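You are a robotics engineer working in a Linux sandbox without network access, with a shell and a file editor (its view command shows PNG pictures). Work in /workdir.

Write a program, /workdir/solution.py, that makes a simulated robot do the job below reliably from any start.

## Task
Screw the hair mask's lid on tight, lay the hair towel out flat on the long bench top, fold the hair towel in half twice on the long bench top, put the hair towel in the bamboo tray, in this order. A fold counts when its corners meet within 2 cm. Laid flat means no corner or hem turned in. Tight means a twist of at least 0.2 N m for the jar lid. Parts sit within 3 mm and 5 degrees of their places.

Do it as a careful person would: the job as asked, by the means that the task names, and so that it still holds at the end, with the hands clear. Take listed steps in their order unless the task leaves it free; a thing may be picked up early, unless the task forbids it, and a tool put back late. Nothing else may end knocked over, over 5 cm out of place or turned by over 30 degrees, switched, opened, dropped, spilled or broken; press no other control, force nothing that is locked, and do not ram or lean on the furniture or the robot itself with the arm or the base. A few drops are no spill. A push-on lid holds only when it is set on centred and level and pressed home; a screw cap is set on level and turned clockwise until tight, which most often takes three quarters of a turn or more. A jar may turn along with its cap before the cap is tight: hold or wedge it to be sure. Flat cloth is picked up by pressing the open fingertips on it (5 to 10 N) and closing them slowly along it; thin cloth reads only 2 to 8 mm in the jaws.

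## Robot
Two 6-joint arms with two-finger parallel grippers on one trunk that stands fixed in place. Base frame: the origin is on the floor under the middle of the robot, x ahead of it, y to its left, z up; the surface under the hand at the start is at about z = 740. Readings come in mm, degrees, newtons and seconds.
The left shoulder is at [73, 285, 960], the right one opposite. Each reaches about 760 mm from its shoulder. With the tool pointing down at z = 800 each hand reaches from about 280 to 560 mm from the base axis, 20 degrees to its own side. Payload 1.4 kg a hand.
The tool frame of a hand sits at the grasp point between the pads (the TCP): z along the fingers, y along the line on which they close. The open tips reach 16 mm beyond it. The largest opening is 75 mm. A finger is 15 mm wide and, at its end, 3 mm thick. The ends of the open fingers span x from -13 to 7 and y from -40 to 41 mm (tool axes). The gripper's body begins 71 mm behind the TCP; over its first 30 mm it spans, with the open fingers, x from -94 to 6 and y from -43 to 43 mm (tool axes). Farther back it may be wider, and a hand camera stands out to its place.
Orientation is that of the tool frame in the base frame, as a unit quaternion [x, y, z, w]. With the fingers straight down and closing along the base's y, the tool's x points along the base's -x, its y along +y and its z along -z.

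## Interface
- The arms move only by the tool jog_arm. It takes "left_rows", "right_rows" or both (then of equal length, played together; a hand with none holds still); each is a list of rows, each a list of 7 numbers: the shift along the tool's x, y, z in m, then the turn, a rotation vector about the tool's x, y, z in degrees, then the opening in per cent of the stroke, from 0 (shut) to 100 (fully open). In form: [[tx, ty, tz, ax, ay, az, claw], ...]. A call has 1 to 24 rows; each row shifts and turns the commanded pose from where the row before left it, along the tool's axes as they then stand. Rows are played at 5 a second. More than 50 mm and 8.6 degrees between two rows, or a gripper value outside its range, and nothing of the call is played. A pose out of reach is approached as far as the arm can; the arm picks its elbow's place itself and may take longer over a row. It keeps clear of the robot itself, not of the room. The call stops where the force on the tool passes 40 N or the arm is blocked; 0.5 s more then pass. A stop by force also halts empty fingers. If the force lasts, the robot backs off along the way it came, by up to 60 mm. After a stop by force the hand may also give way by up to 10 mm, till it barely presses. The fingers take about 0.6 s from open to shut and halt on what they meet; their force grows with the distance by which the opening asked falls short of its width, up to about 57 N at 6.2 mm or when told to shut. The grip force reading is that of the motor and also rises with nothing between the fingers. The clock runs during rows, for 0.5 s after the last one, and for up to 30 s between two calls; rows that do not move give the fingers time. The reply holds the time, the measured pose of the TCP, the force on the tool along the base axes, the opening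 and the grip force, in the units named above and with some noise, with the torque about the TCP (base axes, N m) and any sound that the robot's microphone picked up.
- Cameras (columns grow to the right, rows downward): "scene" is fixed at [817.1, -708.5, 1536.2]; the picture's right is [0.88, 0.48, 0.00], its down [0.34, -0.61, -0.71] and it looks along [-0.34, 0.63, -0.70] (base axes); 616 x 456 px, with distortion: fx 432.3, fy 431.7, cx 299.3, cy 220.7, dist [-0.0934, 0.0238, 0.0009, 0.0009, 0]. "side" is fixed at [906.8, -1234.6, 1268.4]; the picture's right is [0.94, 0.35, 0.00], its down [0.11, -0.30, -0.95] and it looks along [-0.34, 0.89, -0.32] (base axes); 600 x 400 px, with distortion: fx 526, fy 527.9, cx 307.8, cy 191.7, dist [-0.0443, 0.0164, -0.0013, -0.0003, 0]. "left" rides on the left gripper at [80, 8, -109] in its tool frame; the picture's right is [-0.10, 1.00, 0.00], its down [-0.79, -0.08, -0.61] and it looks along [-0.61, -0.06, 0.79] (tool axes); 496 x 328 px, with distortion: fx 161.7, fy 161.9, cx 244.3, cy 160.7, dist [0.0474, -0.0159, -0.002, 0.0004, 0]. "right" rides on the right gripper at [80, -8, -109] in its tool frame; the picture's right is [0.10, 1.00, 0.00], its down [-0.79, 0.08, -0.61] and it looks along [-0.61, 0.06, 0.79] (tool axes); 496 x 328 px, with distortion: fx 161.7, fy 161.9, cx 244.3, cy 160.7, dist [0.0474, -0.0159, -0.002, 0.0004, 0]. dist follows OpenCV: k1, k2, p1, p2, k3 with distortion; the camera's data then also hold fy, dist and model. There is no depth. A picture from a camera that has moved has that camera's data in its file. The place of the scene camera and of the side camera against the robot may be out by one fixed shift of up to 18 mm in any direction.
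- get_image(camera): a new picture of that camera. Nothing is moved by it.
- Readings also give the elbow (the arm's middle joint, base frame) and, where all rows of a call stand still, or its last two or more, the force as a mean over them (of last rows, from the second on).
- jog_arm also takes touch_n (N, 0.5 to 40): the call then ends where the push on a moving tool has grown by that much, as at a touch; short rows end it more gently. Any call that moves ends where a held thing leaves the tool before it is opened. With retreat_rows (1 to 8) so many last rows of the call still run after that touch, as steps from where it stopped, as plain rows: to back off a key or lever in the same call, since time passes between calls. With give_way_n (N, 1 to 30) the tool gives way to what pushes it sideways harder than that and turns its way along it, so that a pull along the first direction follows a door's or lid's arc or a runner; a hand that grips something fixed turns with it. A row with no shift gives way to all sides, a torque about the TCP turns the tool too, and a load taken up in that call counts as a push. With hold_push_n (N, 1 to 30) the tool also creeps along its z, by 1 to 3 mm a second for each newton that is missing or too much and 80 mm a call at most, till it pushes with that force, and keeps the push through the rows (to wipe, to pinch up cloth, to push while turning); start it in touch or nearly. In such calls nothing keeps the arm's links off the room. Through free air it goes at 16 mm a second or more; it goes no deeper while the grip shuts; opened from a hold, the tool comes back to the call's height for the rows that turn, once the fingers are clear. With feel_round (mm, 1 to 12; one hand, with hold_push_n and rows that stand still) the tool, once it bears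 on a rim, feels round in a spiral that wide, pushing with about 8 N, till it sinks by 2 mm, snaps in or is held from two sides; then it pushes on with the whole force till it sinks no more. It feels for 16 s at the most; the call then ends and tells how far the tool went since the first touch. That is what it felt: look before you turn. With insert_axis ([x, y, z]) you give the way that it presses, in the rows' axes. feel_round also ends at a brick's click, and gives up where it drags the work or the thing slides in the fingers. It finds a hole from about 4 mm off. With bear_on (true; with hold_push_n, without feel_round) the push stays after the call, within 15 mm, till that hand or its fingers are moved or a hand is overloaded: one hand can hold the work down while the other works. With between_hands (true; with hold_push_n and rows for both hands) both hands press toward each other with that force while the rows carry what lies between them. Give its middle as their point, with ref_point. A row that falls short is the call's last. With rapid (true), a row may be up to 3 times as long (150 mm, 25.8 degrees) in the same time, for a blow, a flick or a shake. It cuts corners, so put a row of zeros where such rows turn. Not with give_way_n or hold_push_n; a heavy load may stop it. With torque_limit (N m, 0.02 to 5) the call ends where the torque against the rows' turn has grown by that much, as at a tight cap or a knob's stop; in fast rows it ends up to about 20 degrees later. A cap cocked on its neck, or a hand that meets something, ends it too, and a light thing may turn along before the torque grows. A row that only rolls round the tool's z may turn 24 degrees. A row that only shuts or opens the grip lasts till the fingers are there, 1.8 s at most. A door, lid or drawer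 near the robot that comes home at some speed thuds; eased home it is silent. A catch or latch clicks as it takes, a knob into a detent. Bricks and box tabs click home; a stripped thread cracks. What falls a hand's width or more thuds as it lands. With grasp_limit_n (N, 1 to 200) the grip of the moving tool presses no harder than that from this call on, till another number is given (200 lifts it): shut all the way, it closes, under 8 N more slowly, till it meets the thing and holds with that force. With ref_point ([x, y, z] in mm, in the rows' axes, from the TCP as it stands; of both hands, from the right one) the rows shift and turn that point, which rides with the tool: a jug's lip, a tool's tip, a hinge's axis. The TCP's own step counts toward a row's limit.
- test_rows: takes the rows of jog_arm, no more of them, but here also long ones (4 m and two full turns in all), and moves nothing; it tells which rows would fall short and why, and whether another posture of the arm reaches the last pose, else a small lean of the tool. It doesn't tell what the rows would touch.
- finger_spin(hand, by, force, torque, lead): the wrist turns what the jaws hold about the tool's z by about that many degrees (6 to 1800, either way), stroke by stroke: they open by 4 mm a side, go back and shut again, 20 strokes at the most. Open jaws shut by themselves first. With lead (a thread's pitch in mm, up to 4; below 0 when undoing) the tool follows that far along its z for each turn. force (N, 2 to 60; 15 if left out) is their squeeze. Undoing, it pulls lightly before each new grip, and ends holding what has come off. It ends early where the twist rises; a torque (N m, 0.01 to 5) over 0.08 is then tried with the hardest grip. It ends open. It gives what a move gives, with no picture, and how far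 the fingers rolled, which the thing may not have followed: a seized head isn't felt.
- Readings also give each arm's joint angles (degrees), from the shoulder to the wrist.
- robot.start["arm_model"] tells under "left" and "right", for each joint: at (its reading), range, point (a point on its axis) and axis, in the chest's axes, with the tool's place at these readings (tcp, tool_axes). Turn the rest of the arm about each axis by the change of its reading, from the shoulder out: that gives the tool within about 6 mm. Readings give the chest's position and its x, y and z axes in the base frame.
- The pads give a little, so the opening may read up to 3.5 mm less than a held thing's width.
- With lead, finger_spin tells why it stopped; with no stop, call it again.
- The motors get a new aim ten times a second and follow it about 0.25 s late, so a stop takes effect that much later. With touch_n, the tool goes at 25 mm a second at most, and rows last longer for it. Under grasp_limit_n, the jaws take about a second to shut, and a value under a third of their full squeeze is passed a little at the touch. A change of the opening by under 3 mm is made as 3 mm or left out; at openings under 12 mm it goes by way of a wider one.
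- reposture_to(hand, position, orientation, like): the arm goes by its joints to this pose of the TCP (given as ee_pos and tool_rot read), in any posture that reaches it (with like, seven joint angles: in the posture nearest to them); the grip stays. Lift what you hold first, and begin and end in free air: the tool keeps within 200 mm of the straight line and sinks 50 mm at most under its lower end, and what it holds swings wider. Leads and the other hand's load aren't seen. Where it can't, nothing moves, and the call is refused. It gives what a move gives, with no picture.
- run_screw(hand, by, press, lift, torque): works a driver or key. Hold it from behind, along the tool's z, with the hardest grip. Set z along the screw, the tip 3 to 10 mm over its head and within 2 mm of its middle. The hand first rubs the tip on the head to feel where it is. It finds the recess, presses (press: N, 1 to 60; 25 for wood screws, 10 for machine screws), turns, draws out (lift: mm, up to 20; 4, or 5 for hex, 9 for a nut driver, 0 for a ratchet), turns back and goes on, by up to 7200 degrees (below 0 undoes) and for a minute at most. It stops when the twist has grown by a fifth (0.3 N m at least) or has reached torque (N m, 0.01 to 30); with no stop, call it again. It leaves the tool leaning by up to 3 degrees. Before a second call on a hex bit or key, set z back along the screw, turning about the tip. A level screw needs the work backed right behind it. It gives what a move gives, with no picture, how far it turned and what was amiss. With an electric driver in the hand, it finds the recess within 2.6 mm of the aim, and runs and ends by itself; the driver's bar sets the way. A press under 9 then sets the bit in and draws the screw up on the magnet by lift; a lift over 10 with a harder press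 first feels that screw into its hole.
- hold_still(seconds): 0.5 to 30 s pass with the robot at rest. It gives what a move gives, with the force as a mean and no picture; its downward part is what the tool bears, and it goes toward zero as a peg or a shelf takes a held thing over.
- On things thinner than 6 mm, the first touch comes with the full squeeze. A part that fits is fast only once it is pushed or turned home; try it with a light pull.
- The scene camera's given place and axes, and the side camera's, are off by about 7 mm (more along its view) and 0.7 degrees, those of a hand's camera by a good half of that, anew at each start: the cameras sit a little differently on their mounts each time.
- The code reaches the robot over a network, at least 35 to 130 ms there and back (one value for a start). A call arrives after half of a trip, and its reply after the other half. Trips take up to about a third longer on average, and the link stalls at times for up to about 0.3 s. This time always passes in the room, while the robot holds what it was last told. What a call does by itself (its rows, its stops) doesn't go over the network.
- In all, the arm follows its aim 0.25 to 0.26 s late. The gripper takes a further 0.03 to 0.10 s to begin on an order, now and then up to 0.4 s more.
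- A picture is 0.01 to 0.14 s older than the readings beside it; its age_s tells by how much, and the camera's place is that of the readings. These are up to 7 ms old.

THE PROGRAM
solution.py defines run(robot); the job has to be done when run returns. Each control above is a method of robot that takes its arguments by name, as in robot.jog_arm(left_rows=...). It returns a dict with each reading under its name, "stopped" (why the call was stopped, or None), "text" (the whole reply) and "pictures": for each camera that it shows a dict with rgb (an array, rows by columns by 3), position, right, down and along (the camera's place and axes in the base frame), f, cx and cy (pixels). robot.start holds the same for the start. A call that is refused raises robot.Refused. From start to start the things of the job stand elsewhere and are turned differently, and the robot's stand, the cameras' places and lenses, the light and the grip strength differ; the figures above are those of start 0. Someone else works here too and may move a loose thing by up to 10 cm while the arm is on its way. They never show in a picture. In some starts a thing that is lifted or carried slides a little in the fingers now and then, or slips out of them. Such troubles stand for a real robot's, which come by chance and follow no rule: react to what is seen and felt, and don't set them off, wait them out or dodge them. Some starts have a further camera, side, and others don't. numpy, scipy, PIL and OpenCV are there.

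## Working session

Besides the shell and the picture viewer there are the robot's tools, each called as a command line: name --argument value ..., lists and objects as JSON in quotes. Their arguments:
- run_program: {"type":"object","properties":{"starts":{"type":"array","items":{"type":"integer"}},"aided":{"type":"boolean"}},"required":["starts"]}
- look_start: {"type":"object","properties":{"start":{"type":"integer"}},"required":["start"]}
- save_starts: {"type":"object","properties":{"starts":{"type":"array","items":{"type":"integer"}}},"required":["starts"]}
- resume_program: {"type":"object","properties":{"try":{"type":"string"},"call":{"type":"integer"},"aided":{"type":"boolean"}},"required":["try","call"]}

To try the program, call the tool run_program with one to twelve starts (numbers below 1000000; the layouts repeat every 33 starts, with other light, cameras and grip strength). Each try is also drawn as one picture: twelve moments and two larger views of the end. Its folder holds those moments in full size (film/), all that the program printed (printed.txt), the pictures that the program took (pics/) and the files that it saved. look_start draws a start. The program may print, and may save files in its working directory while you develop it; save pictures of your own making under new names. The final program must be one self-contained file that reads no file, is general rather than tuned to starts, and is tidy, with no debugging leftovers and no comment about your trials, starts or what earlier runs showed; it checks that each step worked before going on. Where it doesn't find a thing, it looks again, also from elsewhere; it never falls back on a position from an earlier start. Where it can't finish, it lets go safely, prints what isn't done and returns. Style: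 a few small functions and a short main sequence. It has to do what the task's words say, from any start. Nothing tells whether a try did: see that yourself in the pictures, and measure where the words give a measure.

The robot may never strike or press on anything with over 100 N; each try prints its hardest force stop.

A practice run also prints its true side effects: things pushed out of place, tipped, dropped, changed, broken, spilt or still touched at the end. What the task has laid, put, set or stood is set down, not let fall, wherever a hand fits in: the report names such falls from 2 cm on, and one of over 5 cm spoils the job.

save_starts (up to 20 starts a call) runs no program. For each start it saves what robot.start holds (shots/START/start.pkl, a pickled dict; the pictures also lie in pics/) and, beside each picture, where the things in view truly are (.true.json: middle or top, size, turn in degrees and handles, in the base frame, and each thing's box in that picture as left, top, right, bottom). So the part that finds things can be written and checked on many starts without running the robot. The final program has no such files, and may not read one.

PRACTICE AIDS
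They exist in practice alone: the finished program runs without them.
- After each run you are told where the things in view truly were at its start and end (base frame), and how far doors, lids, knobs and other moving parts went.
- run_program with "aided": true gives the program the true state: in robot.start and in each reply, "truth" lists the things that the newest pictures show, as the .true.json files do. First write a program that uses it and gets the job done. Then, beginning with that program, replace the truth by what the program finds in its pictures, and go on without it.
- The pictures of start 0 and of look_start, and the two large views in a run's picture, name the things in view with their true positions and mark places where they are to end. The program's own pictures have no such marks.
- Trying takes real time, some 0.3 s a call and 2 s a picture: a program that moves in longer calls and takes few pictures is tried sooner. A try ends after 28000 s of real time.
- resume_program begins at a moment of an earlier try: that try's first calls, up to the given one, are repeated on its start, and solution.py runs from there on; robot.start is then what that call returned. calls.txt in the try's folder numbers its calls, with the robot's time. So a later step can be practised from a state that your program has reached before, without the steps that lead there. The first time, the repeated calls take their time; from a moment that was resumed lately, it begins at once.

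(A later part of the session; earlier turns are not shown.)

```bash
cd /workdir/dev; wc -l src/*; cat src/a_core.py
```

```text
  339 src/a_core.py
  344 src/b_sight.py
  119 src/c_room.py
  283 src/d_jar.py
  386 src/e_towel.py
  354 src/f_fold.py
   61 src/g_main.py
 1886 total
"""Screw the hair mask's lid on, lay the towel flat, fold it twice and put it in the tray.

Lengths are in mm and angles in degrees, in the robot's base frame.
"""
import itertools
import re

import cv2
import numpy as np
from scipy.ndimage import map_coordinates
from scipy.optimize import least_squares
from scipy.spatial.transform import Rotation

BENCH_Z = 740.0
UP = np.array([0.0, 0.0, 1.0])


class Trouble(Exception):
    """A step cannot be carried out."""


# ------------------------------------------------------------------ geometry

def turn(axis, degrees):
    """Rotation matrix about the x (0), y (1) or z (2) axis."""
    c, s = np.cos(np.radians(degrees)), np.sin(np.radians(degrees))
    i, j = (axis + 1) % 3, (axis + 2) % 3
    m = np.eye(3)
    m[i, i], m[i, j], m[j, i], m[j, j] = c, -s, s, c
    return m


def rotation(vector):
    return Rotation.from_rotvec(vector, degrees=True).as_matrix()


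def rotation_vector(matrix):
    return Rotation.from_matrix(matrix).as_rotvec(degrees=True)


def norm(v):
    return np.linalg.norm(v, axis=-1)


def unit(v):
    return v / np.maximum(norm(v), 1e-9)[..., None]


def bearing(v):
    return np.degrees(np.arctan2(v[1], v[0]))


def heading(degrees):
    return turn(2, degrees)[:, 0]


def wrap(degrees, period=360):
    return (degrees + period / 2) % period - period / 2


def at(point, height):
    """The point at this height over the bench."""
    return np.array([point[0], point[1], BENCH_Z + height])


def flat(v):
    return np.array([v[0], v[1], 0.0])


# ---------------------------------------------------------------- kinematics

DOWN = np.diag([-1.0, 1.0, -1.0])
SHOULDER, UPPER_ARM, FOREARM, WRIST, ELBOW_BEND = 20.0, 264.0, 252.3, 73.9, 13.76
TOOL = np.array([44.0, 0.0, 166.4])
TIP = np.array([-3.0, 0.0, 16.0])
LOW = np.array([-140, -85, 24, -86, -84, -115])
HIGH = np.array([140, 112, 168, 86, 84, 115])
STIFFNESS = np.array([80, 80, 80, 10, 10, 10])
FRICTION = np.array([0.2, 0.55, 0.35, 0.25, 0.1, 0.33])


def wrist_turn(pitch, side, roll):
    return turn(1, -pitch) @ turn(0, side) @ turn(2, roll) @ DOWN


def chain(base, q):
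    """Places and axes of the six joints, then the fingertips' place and the tool's axes."""
    plane = turn(2, q[0])
    shoulder = base + plane[:, 0] * SHOULDER
    elbow = shoulder + plane @ turn(1, q[1])[:, 2] * UPPER_ARM
    wrist = elbow + plane @ turn(1, q[1] + q[2] - ELBOW_BEND)[:, 2] * FOREARM
    link = plane @ turn(1, q[1] + q[2] + q[3] - 180)
    centre = wrist - link[:, 2] * WRIST
    tool = link @ wrist_turn(0, q[4], q[5])
    places = np.array([base, shoulder, elbow, wrist, centre, centre])
    axes = np.array([UP, plane[:, 1], plane[:, 1], plane[:, 1], link[:, 0], -tool[:, 2]])
    return places, axes, centre + tool @ (TOOL + TIP), tool


def inverse(base, tip, tool):
    """Joint angles that put the fingertips there; beyond the reach the elbow is straight."""
    centre = tip - tool @ (TOOL + TIP) - base
    swing = bearing(centre)
    local = turn(2, -swing) @ tool
    side = np.degrees(np.arcsin(np.clip(local[1, 2], -1, 1)))
    pitch = np.degrees(np.arctan2(local[0, 2], -local[2, 2]))
    roll = bearing(wrist_turn(pitch, side, 0).T @ local @ [1, 0, 0] * [1, -1, 0])
    out = norm(centre[:2]) - SHOULDER - WRIST * np.sin(np.radians(pitch))
    up = centre[2] + WRIST * np.cos(np.radians(pitch))
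    cosine = (out ** 2 + up ** 2 - UPPER_ARM ** 2 - FOREARM ** 2) / (2 * UPPER_ARM * FOREARM)
    bend = np.arccos(np.clip(cosine, -1, 1))
    lean = np.degrees(np.arctan2(out, up)
                      - np.arctan2(FOREARM * np.sin(bend), UPPER_ARM + FOREARM * np.cos(bend)))
    elbow = np.degrees(bend) + ELBOW_BEND
    return np.array([swing, lean, elbow, 180 - pitch - lean - elbow, side, roll])


def leaning(yaw, tilt):
    """The tool pointing down and toward yaw, with both fingertips at one height."""
    return turn(2, yaw) @ turn(1, -tilt) @ DOWN


def yaw_of(tool):
    return bearing(tool[:, 1]) - 90


def tilt_of(tool):
    return np.degrees(np.arccos(np.clip(-tool[2, 2], -1, 1)))


class Arm:
    """One arm. Its poses are those of the point between the fingertips, as they truly are."""

    def __init__(self, name):
        self.name = name
        self.sign = 1 if name == 'left' else -1
        self.base = np.array([60.0, 300.0 * self.sign, 960.0])
        self.offset = np.zeros(6)
        self.grip = 75.0
        self.load = None

    def read(self, reply):
        tool = Rotation.from_quat(reply[self.name + '_tool_rot']).as_matrix()
        self.read_pose = np.array(reply[self.name + '_ee_pos']), tool
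        self.q = inverse(self.base, self.read_pose[0] + tool @ TIP, tool) + self.offset
        self.tip, self.tool = chain(self.base, self.q)[2:]
        self.gap = reply[self.name + '_finger_gap']
        self.force = np.array(reply[self.name + '_contact_force'])
        self.torque = np.array(reply[self.name + '_wrist_torque'])

    def rest(self):
        """Take the measured pose as the commanded one."""
        self.sent, self.aim, self.trim = self.read_pose, self.q, np.zeros(6)

    def goal(self):
        return chain(self.base, self.aim)[2:]

    def leeway(self, q):
        """Degrees to the nearest joint limit."""
        return min((q - self.offset - LOW).min(), (HIGH - q + self.offset).min())

    def reaches(self, tip, tool, margin=2.0):
        return self.leeway(inverse(self.base, tip, tool)) > margin

    def pose(self, tip, pitch=0, roll=0, yaw=None, lift=0, side=0):
        """The pose with the pitch nearest to the one asked that is in reach, also when lifted."""
        for tilt in sorted(range(-20, 130), key=lambda other: abs(other - pitch)):
            tool = self.posed(tip, tilt, side, roll) if yaw is None else leaning(yaw, tilt)
            if self.reaches(tip, tool) and (not lift or self.reaches(tip + lift * UP, tool)):
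                return tip, tool
        raise Trouble('the %s hand cannot reach %s' % (self.name, tip.round()))

    def shifted(self, shift):
        """The aim moved by this much, with the wrist as it is where the reach allows."""
        return self.pose(self.goal()[0] + shift, round(180 - self.aim[1:4].sum()), self.aim[5], side=self.aim[4])

    def posed(self, tip, pitch, side=0.0, roll=0.0):
        """The tool's axes for wrist angles given against the arm's own plane."""
        wrist = wrist_turn(pitch, side, roll)
        way = (tip - self.base)[:2]
        skew = np.clip((wrist @ (TOOL + TIP))[1] / norm(way), -1, 1)
        return turn(2, bearing(way) - np.degrees(np.arcsin(skew))) @ wrist

    def line(self, start, end, shares):
        """Joint angles along the straight line between two postures."""
        tips = [chain(self.base, q)[2] for q in (start, end)]
        wrists = [np.array([180 - q[1:4].sum(), q[4], q[5]]) for q in (start, end)]
        path = []
        for share in shares:
            tip = tips[0] + share * (tips[1] - tips[0])
            wrist = wrists[0] + share * (wrists[1] - wrists[0])
            for extra in range(0, 60, 2):
                q = inverse(self.base, tip, self.posed(tip, *(wrist + [extra, 0, 0])))
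                if self.leeway(q) > min(0, self.leeway(start), self.leeway(end)) - 0.5:
                    break
            else:
                q = start + share * (end - start)
            path.append(q)
        return path

    def pushing(self, q, force):
        """How far the soft joints must be told beyond q to push with this force."""
        places, axes, tip, _ = chain(self.base, q)
        torques = np.cross(axes, (tip - places) / 1000) @ force
        return np.degrees(torques / STIFFNESS)

    def row(self, q, grip):
        """The row that takes the commanded pose to these joint angles."""
        tip, tool = chain(self.base, np.clip(q - self.offset, LOW - 2, HIGH + 2))[2:]
        place, (last_place, last_tool) = tip - tool @ TIP, self.sent
        shift, spin = last_tool.T @ (place - last_place), rotation_vector(last_tool.T @ tool)
        shift, spin = shift / max(1, norm(shift) / 49.5), spin / max(1, norm(spin) / 8.5)
        self.sent = last_place + last_tool @ shift, last_tool @ rotation(spin)
        return [*map(float, shift / 1000), *map(float, spin), float(np.clip(grip / 0.75, 0, 100))]


# -------------------------------------------------------------------- motion

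class Body:
    """Both arms, moved together."""

    def __init__(self, robot):
        self.robot = robot
        self.left, self.right = self.arms = Arm('left'), Arm('right')
        self.update(robot.start)
        for arm in self.arms:
            arm.rest()
            arm.grip = arm.gap if arm.gap > 15 else 0.0

    def other(self, arm):
        return self.left if arm is self.right else self.right

    def update(self, reply):
        self.reply = reply
        for arm in self.arms:
            arm.read(reply)

    def play(self, paths, **options):
        """Run lists of (joint angles, opening), one for each arm. True if nothing stopped it."""
        first = setbacks = 0
        while first < len(next(iter(paths.values()))):
            steps = {arm: [(arm.row(*step), arm.sent) for step in path[first:first + 24]]
                     for arm, path in paths.items()}
            self.update(self.robot.jog_arm(**options, **{
                arm.name + '_rows': [row for row, _ in steps[arm]] for arm in paths}))
            why = self.reply['stopped']
            short = dict(re.findall(r'(\w+) hand out of reach[^:]*: row (\d+)', self.reply['text']))
            if why and 'left the tool' not in why:
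                for arm in paths:
                    arm.rest()
                return False
            done = 24
            if why or short:
                # Thin cloth can read as lost while it is held, so the rest is played too.
                done = int(re.search(r'row (\d+)', why).group(1) if why else min(short.values(), key=int))
                setbacks += 1
                for arm in paths:
                    arm.sent = arm.read_pose if why or arm.name in short else steps[arm][done - 1][1]
            if setbacks > 8:
                for arm in paths:
                    arm.rest()
                raise Trouble('the arms cannot follow their way')
            first += max(1, done - bool(why))
        return True

    def allows(self, arm, tip, tool):
        """Whether the arm keeps clear of the robot itself in this pose."""
        tip, tool = chain(arm.base, inverse(arm.base, tip, tool) - arm.offset)[2:]
        place, axes = arm.sent
        row = [*axes.T @ (tip - tool @ TIP - place) / 1000, *rotation_vector(axes.T @ tool), 100]
        return 'would meet' not in self.robot.test_rows(**{arm.name + '_rows': [list(map(float, row))]})['text']

    def move(self, routes, speed=200.0, smooth=False, push=0.0, spin=37.5, opening=None, rows=1, **options):
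        """Take each arm along its route: a pose (tip, tool or None), or a list of poses."""
        legs = {}
        for arm, route in routes.items():
            stops = [arm.aim]
            for tip, tool in route if isinstance(route, list) else [route]:
                tool = chain(arm.base, stops[-1])[3] if tool is None else tool
                stops.append(inverse(arm.base, tip, tool))
                if arm.leeway(stops[-1]) < -3:
                    raise Trouble('the %s hand cannot reach %s' % (arm.name, tip.round()))
            legs[arm] = list(zip(stops, stops[1:]))
        lengths = np.max([[self.rows_needed(arm, *leg, speed, spin) for leg in legs[arm]]
                          for arm in legs], axis=0) + 1e-6
        count = max(rows, int(np.ceil(lengths.sum() * (1.5 if smooth else 1))))
        times = np.arange(1, count + 1) / count
        if smooth:
            times = times ** 2 * (3 - 2 * times)
        progress = np.interp(times * lengths.sum(), np.r_[0, lengths.cumsum()],
                             np.arange(len(lengths) + 1))
        paths = {}
        for arm in legs:
            paths[arm] = []
            grips = np.linspace(arm.grip, arm.grip if opening is None else opening, count + 1)[1:]
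            for along, arm.grip in zip(progress, grips):
                leg = min(int(along), len(lengths) - 1)
                q = arm.line(*legs[arm][leg], [along - leg])[0]
                moving = abs(q - arm.aim) > 0.03
                arm.trim = np.where(moving, FRICTION * np.sign(q - arm.aim), arm.trim)
                arm.aim = q
                paths[arm].append((q + arm.trim + arm.pushing(q, -push * UP), arm.grip))
        return self.play(paths, **options)

    @staticmethod
    def rows_needed(arm, start, end, speed, spin):
        poses = [chain(arm.base, q)[2:] for q in arm.line(start, end, np.linspace(0, 1, 5))]
        angle = 4 * max(norm(rotation_vector(a[1].T @ b[1])) for a, b in zip(poses, poses[1:]))
        return 5 * max(norm(poses[-1][0] - poses[0][0]) / speed, angle / spin)

    def settle(self, arms, within=1.5):
        """Creep on against the joints' friction till the readings agree with the aim."""
        for _ in range(4):
            late = [arm for arm in arms if norm(arm.goal()[0] - arm.tip) > within]
            if not late:
                return
            for arm in late:
                miss = arm.aim - arm.q
                held = arm.trim + miss
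                loose = FRICTION * np.sign(miss) * 0.8
                fresh = np.where(held * miss > loose * miss, held, loose)
                arm.trim = np.clip(np.where(abs(miss) > 0.08, fresh, arm.trim), -1.5, 1.5)
            self.play({arm: [(arm.aim + arm.trim, arm.grip)] for arm in late})

    def set_grip(self, openings, rows=1, push=0.0, **options):
        """Open or shut the fingers over so many rows, pushing down with this force."""
        paths = {}
        for arm, opening in openings.items():
            q = arm.aim + arm.trim + arm.pushing(arm.aim, -push * UP)
            paths[arm] = [(q, g) for g in np.linspace(arm.grip, opening, rows + 1)[1:]]
            arm.grip = opening
        return self.play(paths, **options)

    def press(self, arms, force):
        """Bear down with this force, without any other motion."""
        self.set_grip({arm: arm.grip for arm in arms}, 2, force)

    def wait(self, seconds):
        self.update(self.robot.hold_still(seconds=seconds))
```

```bash
cd /workdir/dev; cat src/f_fold.py src/g_main.py
```

```text
# ----------------------------------------------------------------- the folds

INSET = 13.0
FLAP = 35.0
LEAN = 15
GRIP_DEPTH = 52.0
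STRIP_WIDTH = 131.0
PACKET = np.array([156.0, 244.0])


def leaned(arm, point, tool, toward, least=0):
    """The pose with the fingers swung toward this side by the least angle that the arm reaches."""
    for lean in range(least, least + 76, 2):
        swung = rotation(lean * np.cross(toward, UP)) @ tool
        if arm.reaches(point, swung):
            return point, swung
    raise Trouble('the %s hand cannot reach %s' % (arm.name, point.round()))


def towel_end(room, arm, box, side):
    """The near edge, the far edge and the hem at one end of the box, in its axes, as the hand sees them."""
    folded = box.size[0] < 0.75 * WIDTH
    patch = Patch(room, [room.look(arm.name)], box.point([0, side * box.size[1] / 2]), 220, 8 if folded else 4)
    across, along = ((patch.points - box.centre) @ box.axes * [1, side]).T
    if len(along) < 300:
        raise Trouble('the towel is not where it was laid')
    near, far = np.percentile(across[along > np.percentile(along, 99.5) - 40], [0.3, 99.7])
    lines = np.linspace(far - 50 if folded else near, far, 11)[1:-1]
    hem = np.median([along[abs(across - line) < 3].max(initial=0) for line in lines])
    if folded:
        far = across[abs(along - hem + 15) < 10].max(initial=far - 20)
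    return near, far, side * hem


def jaws_lengthwise(arm, box):
    """The tilt and the yaw for a pinch at the middle of the hand's short hem, with the jaws along that hem."""
    point = box.point([0, arm.sign * (LENGTH / 2 - INSET)])
    choices = [(least_tilt(arm, point, yaw), yaw) for yaw in (box.yaw - 90, box.yaw + 90)]
    return min(choices, key=lambda choice: choice[0] + abs(wrap(choice[1] - bearing(point - arm.base))) / 10)


def draw_nearer(room, box):
    """Pull the flat towel toward the robot, if the middles of its short hems are hard to reach."""
    body = room.body
    for way in range(0, 71, 5):
        nearer = Shape(box.point([-way, 0]), box.yaw, box.size)
        if max(jaws_lengthwise(arm, nearer)[0] for arm in body.arms) <= 20:
            break
    if not way:
        return box
    log('draw nearer',way)
    hem, shift = Shape(box.point([-WIDTH / 2, 0]), box.yaw), -(way + 12) * box.axes[:, 0]
    if take_hem(room, hem, -1):
        carry(body, {arm: [arm.shifted(share * shift + 12 * UP) for share in (0.3, 1)] for arm in body.arms}, 60)
    release(body, {arm: -inward(arm, hem) for arm in body.arms}, JAWS)
    TW('drawn')
    return Shape(box.centre + shift, box.yaw, box.size)


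def strip_place(room, box):
    """Where the towel is to lie after its first fold: near, and with room for a hand at either end."""
    def cost(strip):
        total = norm(strip.centre - box.point([-55, 0])) + 2 * abs(strip.yaw - box.yaw) + 6 * room.crowding(strip)
        for arm in room.body.arms:
            end = strip.point([-WIDTH / 4, arm.sign * LENGTH / 2])
            total += 4 * max(345 - end[0], 0) + 3 * max(norm(flat(end - arm.base)) - 440, 0)
        return total

    return min((Shape(box.point([x, y]), box.yaw + turned, (WIDTH / 2, LENGTH))
                for x in range(-105, 41, 10) for y in range(-60, 61, 10) for turned in range(-15, 16, 5)), key=cost)


def pinch_midline(room, box, inset):
    """Pinch the middle of each short hem. The fingers close once the camera shows as much cloth on both sides."""
    body, ahead, still = room.body, box.axes[:, 0], np.zeros(3)
    places = {arm: (box.point([0, arm.sign * (LENGTH / 2 - inset)]), jaws_lengthwise(arm, box)[1], still)
              for arm in body.arms}
    for arm in body.arms:
        arm.grip = 40
    body.move({arm: over(arm, place, 40) for arm, place in places.items()})
    for arm in body.arms:
        near, far, hem = towel_end(room, arm, box, arm.sign)
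        places[arm] = box.point([(near + far) / 2 + 6, hem - arm.sign * inset]), *places[arm][1:]
    astray = list(body.arms)
    for attempt in range(4):
        touch(body, {arm: places[arm] for arm in astray}, 40)
        for arm in list(astray):
            near, far, hem = towel_end(room, arm, box, arm.sign)
            miss = (near + far) / 2 + 5.5 - (arm.tip - box.centre) @ ahead
            log('  touch',arm.name,'%.0f %.0f hem %.0f'%(near,far,hem),'miss %.1f'%miss)
            if abs(miss) < 2.5 + attempt:
                astray.remove(arm)
            else:
                places[arm] = places[arm][0] + np.clip(miss, -10, 10) * ahead, *places[arm][1:]
        if not astray:
            break
        body.move({arm: arm.shifted(20 * UP) for arm in astray})
    if not astray and gather(body, places):
        return True
    release(body, {arm: still for arm in body.arms}, 40)
    return False


def check_strip(room, strip):
    """Look at both ends of the strip. Returns where it lies, if it is no wider than a neat fold."""
    body, corners = room.body, []
    body.move({arm: view(arm, strip.point([0, arm.sign * (LENGTH / 2 - 30)]), 150) for arm in body.arms})
    for arm in body.arms:
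        near, far, hem = towel_end(room, arm, strip, arm.sign)
        log('  strip end',arm.name,'%.0f %.0f hem %.0f width %.0f'%(near,far,hem,far-near))
        if not -12 < far - near - STRIP_WIDTH < 11 + room.slack:
            LOC(strip,'the first fold'); PAIRS(strip)
            raise Trouble('the corners do not meet after the first fold')
        corners.append(strip.point([far - WIDTH / 4, hem]))
    LOC(strip,'the first fold'); PAIRS(strip)
    return Shape(np.mean(corners, 0), bearing(corners[0] - corners[1]) - 90, strip.size)


def check_packet(room, picture, expected, when):
    """The rectangle of the towel folded twice, if its layers lie on one another."""
    box, dent = outline(room, [picture], expected)
    log('CHECK',when,box.size,'dent %.0f'%dent,'at',(box.centre-expected.centre)@expected.axes,'%.1f'%(box.yaw-expected.yaw)); LOC(expected,when); PAIRS(box)
    if dent > 35 or any(box.size > PACKET + room.slack) or any(box.size < PACKET - 40):
        raise Trouble('the corners do not meet ' + when)
    return box


def fold_lengthwise(room, box):
    """Lift the towel by its midline and lay it down so that both halves trail. Returns the strip."""
    body, strip = room.body, strip_place(room, box)
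    box = draw_nearer(room, box)
    if not any(pinch_midline(room, box, INSET + deeper) for deeper in (0, 6, 12)):
        raise Trouble('the towel could not be pinched at its middle')
    LOC(box,'pinched')
    half = (body.left.tip - body.right.tip) @ box.axes[:, 1] / 2 + 3
    start = Shape((body.left.tip + body.right.tip) / 2, box.yaw)
    crease = Shape(strip.point([-WIDTH / 4, 0]), strip.yaw)
    tools = {arm: turn(2, -box.yaw) @ arm.goal()[1] for arm in body.arms}

    def routes(*stops):
        return {arm: [leaned(arm, at(line.point([x, half * arm.sign]), height), turn(2, line.yaw) @ tools[arm],
                             line.axes[:, 0], lean) for line, x, height, lean in stops] for arm in body.arms}

    carry(body, routes((start, 0, 50, 0), (start, 20, 150, 15), (crease, 210, 150, 25)))
    LOC(box,'up')
    body.move(routes((crease, 200, 132, 25), (crease, 100, 100, 40)), speed=100)
    body.move(routes((crease, 60, 70, 45), (crease, 20, 25, 45), (crease, 0, 16, 45)), speed=100)
    body.settle(body.arms)
    LOC(box,'over')
    body.set_grip({arm: 22 for arm in body.arms}, 4)
    body.move({arm: (arm.goal()[0] - 55 * arm.goal()[1][:, 2], None) for arm in body.arms}, speed=100)
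    return check_strip(room, strip)


def tipped(box, tilt, lean):
    """The tool with its jaws along the box, and its top leaning toward the box's left end."""
    return rotation(-lean * box.axes[:, 0]) @ leaning(box.yaw, tilt)


def tipped_pose(arm, point, box, least, lean):
    """The tipped hand at this point, with the least tilt or as much more as the reach needs."""
    for tilt in range(least, 61):
        if arm.reaches(point, tipped(box, tilt, lean)):
            return point, tipped(box, tilt, lean)
    raise Trouble('the %s hand cannot reach %s' % (arm.name, point.round()))


def sweep(arm, box, side, pin, least, thickness, most):
    """Poses for jaws that close with one finger on the pin, atop the layers, and the other on the bench beyond."""
    for tilt in range(least, 46):
        poses = []
        for gap, height in (arm.grip, 45), (arm.grip, 24), (arm.grip, 0), (50, 0), (32, 0), (18, 0), (thickness + 4, 0):
            tool = tipped(box, tilt, side * min(np.degrees(np.arcsin((thickness + 1.5) / gap)), most))
            poses.append((at(pin, thickness + height + 8 * np.sin(np.radians(tilt))) + side * gap / 2 * tool[:, 1], tool))
        if all(arm.reaches(*pose) for pose in poses):
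            return poses, tilt
    raise Trouble('the %s hand cannot reach the towel' % arm.name)


def straddle(room, arm, box, side, least, depth, thickness, most):
    """Grip all the layers at one end of the box: one finger pins them while the other sweeps their hems up.

    Returns the hand's tilt, which is the least one or more, and its distance from the far edge.
    """
    body, outward = room.body, side * box.axes[:, 1]
    end = box.point([box.size[0] / 2 - GRIP_DEPTH, side * box.size[1] / 2])
    arm.grip = min(depth + 18, 75)
    for _ in range(4):
        tilt = sweep(arm, box, side, end - depth * outward, least, thickness, most)[1]
        body.move({arm: arm.pose(at(end - 10 * outward - 35 * box.axes[:, 0], 75), tilt, yaw=box.yaw)})
        near, far, hem = towel_end(room, arm, box, side)
        last, end = end, box.point([far - GRIP_DEPTH, hem])
        log('  end',arm.name,'%.0f %.0f hem %.0f'%(near,far,hem))
        if norm(end - last) < 25:
            break
    poses, tilt = sweep(arm, box, side, end - depth * outward, least, thickness, most)
    body.move({arm: poses[:2]}, speed=120)
    body.settle([arm], 2.0)
    body.move({arm: poses[2]}, speed=25)
    LOC(box,'touch')
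    body.press([arm], 6)
    LOC(box,'down')
    for pose, opening in zip(poses[3:], (50, 32, 18, thickness + 8)):
        body.move({arm: pose}, push=6, opening=opening, rows=4)
    body.set_grip({arm: 0}, 3, 5)
    LOC(box,'straddled')
    return tilt, far - (arm.tip - box.centre) @ box.axes[:, 0]


def fold_plan(room, strip, side):
    """The hand for the second fold, its tilt, and how far it first drags the strip to get the other end in reach."""
    def place(along, height):
        return at(strip.point([WIDTH / 4 - GRIP_DEPTH, side * along]), height)

    carrier, plans = room.nearest(room.tray.centre), []
    for arm, drag in itertools.product(room.body.arms, range(0, 161, 20)):
        stops = (-185, 5, -LEAN), (-185 - drag, 45, 0), (200 - drag, 22, LEAN)
        tilt = next((tilt for tilt in range(41) if all(
            arm.reaches(place(along, height), tipped(strip, tilt, side * lean)) for along, height, lean in stops)), np.inf)
        plans.append((tilt + least_tilt(carrier, place(190 - drag, 0), strip.yaw) + drag / 20, arm, tilt, drag))
    cost, *plan = min(plans, key=lambda plan: plan[0])
    if cost == np.inf:
        raise Trouble('no hand reaches both ends of the towel')
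    return plan


def fold_across(room, strip, side):
    """Carry one end of the strip over onto the end on this side. Returns the packet."""
    body, along = room.body, side * strip.axes[:, 1]
    arm, tilt, drag = fold_plan(room, strip, side)
    body.move({body.other(arm): parked(body.other(arm))})
    tilt, inside = straddle(room, arm, strip, -side, tilt, 42, 5, LEAN)
    log('  plan',arm.name,'tilt',tilt,'drag',drag,'inside %.0f'%inside)
    strip = Shape(strip.centre - drag * along, strip.yaw, strip.size)

    def route(goal, *stops):
        return {arm: [tipped_pose(arm, at(goal - short * along, height), strip, tilt, side * lean)
                      for short, height, lean in stops]}

    goal = arm.goal()[0] + (2 * (LENGTH / 2 - FLAP) - drag) * along
    carry(body, route(goal, (360 - drag, 25, -LEAN), (364, 45, -10), (316, 95, 0), (190, 150, 0), (140, 135, 10)))
    for stops in [(70, 95, LEAN)], [(18, 45, LEAN), (0, 22, LEAN)]:
        near, far, hem = towel_end(room, arm, strip, side)
        log('  dest %.0f %.0f hem %.0f'%(near,far,hem)); LOC(strip,'up')
        goal = strip.point([far - inside, hem - side * FLAP])
        carry(body, route(goal, *stops), 90)
    body.settle([arm])
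    LOC(strip,'over')
    body.set_grip({arm: 50}, 4)
    body.move(route(goal, (-5, 45, LEAN), (-20, 75, LEAN)), speed=80)
    expected = Shape(strip.point([far - WIDTH / 4, hem - side * LENGTH / 4]), strip.yaw, (WIDTH / 2, LENGTH / 2))
    body.move({arm: view(arm, expected.centre, 200)})
    return check_packet(room, room.look(arm.name), expected, 'after the second fold')


# ---------------------------------------------------------------- the packet

# The hand's way (along the packet from its middle, height) as it lays the hanging packet down and lets go.
LAYING = (-124, 235), (-124, 187), (-69, 160), (1, 95), (41, 36), (56, 20), (83, 20), (83, 110)


def lift_packet(room, arm, packet, side):
    """Grip all four layers at the open end and lift till the packet hangs.

    Returns the tool's axes as they would be with the open end toward x.
    """
    outward = side * packet.axes[:, 1]
    straddle(room, arm, packet, side, 0, 62, 10, 30)
    start, tool = arm.goal()
    carry(room.body, {arm: [leaned(arm, at(start - back * outward, height), tool, unit(flat(start - arm.base)))
                            for back, height in ((2, 30), (16, 120), (36, 235))]})
    LOC(packet,'up')
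    return turn(2, -bearing(outward)) @ tool


def laying_way(arm, tool, place, side, toward):
    """The poses that lay the hanging packet on the place, and how far the hand must swing to reach them."""
    outward, poses = side * place.axes[:, 1], []
    for along, height in LAYING:
        point, held = at(place.centre + along * outward, height), turn(2, bearing(outward)) @ tool
        roll = wrap(yaw_of(held) - bearing(point - arm.base))
        try:
            poses.append(leaned(arm, point, turn(2, np.clip(roll, -105, 105) - roll) @ held, toward))
        except Trouble:
            return None, np.inf
    return poses, max(norm(rotation_vector(pose[1] @ held.T)) for pose in poses[1:-1])


def best_way(choices):
    """Of (cost, place, poses), the poses and the place that cost least."""
    cost, place, poses = min(choices, key=lambda choice: choice[0])
    if cost == np.inf:
        raise Trouble('the place for the towel is out of reach')
    return poses, place


def bench_way(room, arm, tool, packet, side):
    """The way to lay the packet on the bench again, near its old place."""
    choices = []
    for x, y in itertools.product(range(-75, 1, 25), range(-60, 91, 30)):
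        place = Shape(packet.point([x, side * y]), packet.yaw, (WIDTH / 2, LENGTH / 2))
        poses, swing = laying_way(arm, tool, place, side, unit(flat(place.point([0, -124 * side]) - arm.base)))
        cramped = room.crowding(place) + max(370 - place.point([0, side * LENGTH / 4])[0], 0)
        choices.append((swing + norm([x, y]) / 20 + 2 * cramped, place, poses))
    return best_way(choices)


def tray_way(room, arm, tool, side):
    """The way to lay the packet in the tray, with its open end away from the arm."""
    tray, choices = room.tray, []
    axis = bearing(tray.centre - arm.base) + wrap(tray.yaw - bearing(tray.centre - arm.base), 180)
    for turned, shift in itertools.product(range(-12, 13, 4), range(-20, 21, 10)):
        place = Shape(tray.centre + shift * heading(axis), axis + turned - 90 * side, (WIDTH / 2, LENGTH / 2))
        poses, swing = laying_way(arm, tool, place, side, heading(axis + turned))
        cramped = max(240 - norm(flat(place.point([0, -124 * side]) - arm.base)), 0)
        choices.append((abs(turned) + abs(shift) / 3 + cramped + swing / 2, place, poses))
    return best_way(choices)


def lay_packet(room, arm, poses, place):
    """Draw the hanging packet down, let go and take a picture of it."""
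    body = room.body
    carry(body, {arm: poses[:-2]}, 100)
    body.settle([arm])
    LOC(place,'over')
    body.move({arm: poses[-2]}, opening=70, rows=8)
    body.move({arm: [poses[-1], view(arm, place.centre, 200)]}, speed=120)
    return room.look(arm.name)


def square_up(room, packet, side):
    """The outer layer of a fold falls short. Hanging the packet and laying it down again evens its layers."""
    body, arm = room.body, room.nearest(room.tray.centre)
    body.move({body.other(arm): parked(body.other(arm))})
    poses, place = bench_way(room, arm, lift_packet(room, arm, packet, side), packet, side)
    log('  bench way',(place.centre-packet.centre)@packet.axes,[round(tilt_of(t)) for p,t in poses])
    return check_packet(room, lay_packet(room, arm, poses, place), place, 'on the bench')


def put_in_tray(room, packet, side):
    """Lift the packet by its open end and lay it in the tray."""
    body, arm = room.body, room.nearest(room.tray.centre)
    body.move({arm: view(arm, room.tray.centre, 220)})
    room.follow_tray(room.look(arm.name))
    tool = lift_packet(room, arm, packet, side)
    carry(body, {arm: tray_way(room, arm, tool, side)[0][0]})
    room.follow_tray(room.look(arm.name))
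    poses, place = tray_way(room, arm, tool, side)
    picture = lay_packet(room, arm, poses, place)
    room.follow_tray(picture)
    if room.tray.outside(check_packet(room, picture, place, 'in the tray').outline(8)[0]).max() > 0:
        raise Trouble('the towel hangs over the rim of the tray')


# ------------------------------------------------------------------- the job

def tidy_towel(room, again):
    """Lay the towel flat, fold it twice and put it in the tray."""
    room.find_towel()
    room.site, room.slack = find_site(room), 2 * again
    sheet = lay_flat(room, folded=again > 0)
    log('FLAT',G['S'].n)
    side = np.sign((room.tray.centre - sheet.centre) @ sheet.axes[:, 1])
    strip = fold_lengthwise(room, sheet)
    log('FOLD1',G['S'].n)
    packet = square_up(room, fold_across(room, strip, side), side)
    log('FOLD2',G['S'].n)
    put_in_tray(room, packet, side)
    log('TRAY',G['S'].n)


def withdraw(room):
    """Set down whatever the hands hold, let go and take the hands away."""
    body = room.body
    for arm in body.arms:
        arm.rest()
    for arm in sorted(body.arms, key=lambda arm: bool(arm.load or has_cloth(arm))):
        if arm.load and holds(arm, arm.load[0]):
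            set_down(room, arm, room.free_spot(arm, arm.tip, arm.load[0]))
        elif room.site and has_cloth(arm) and not has_cloth(body.other(arm)):
            spot = room.site.point([-60, 170 * arm.sign])
            body.move({arm: [arm.shifted(60 * UP), arm.pose(at(spot, 250), 10), arm.pose(at(spot, 30), 10)]})
        elif has_cloth(arm):
            body.move({arm: arm.pose(at(arm.tip, 30), 10) for arm in body.arms}, speed=100)
        arm.load = None
        body.set_grip({arm: 75}, 3)
        body.move({arm: [arm.shifted(70 * UP), parked(arm)]})


def attempt(room, step, tries):
    """Do a step. After any trouble let go, and begin the step anew."""
    for again in range(tries):
        try:
            return step(room, again)
        except (Trouble, room.robot.Refused) as trouble:
            log('TROUBLE',G['S'].n,trouble); TW('   ')
            withdraw(room)
            if again == tries - 1:
                raise


def run(robot):
    room = Room(robot)
    undone = ['the lid is not screwed on tight', 'the towel is not laid flat, folded twice and put in the tray']
    try:
        room.survey()
        attempt(room, close_jar, 3)
        undone.pop(0)
        attempt(room, stow_jar, 2)
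        attempt(room, tidy_towel, 6)
        room.body.move({arm: parked(arm) for arm in room.body.arms})
    except (Trouble, robot.Refused) as trouble:
        print('Stopped, as %s: %s.' % (trouble, '; '.join(undone)))
```

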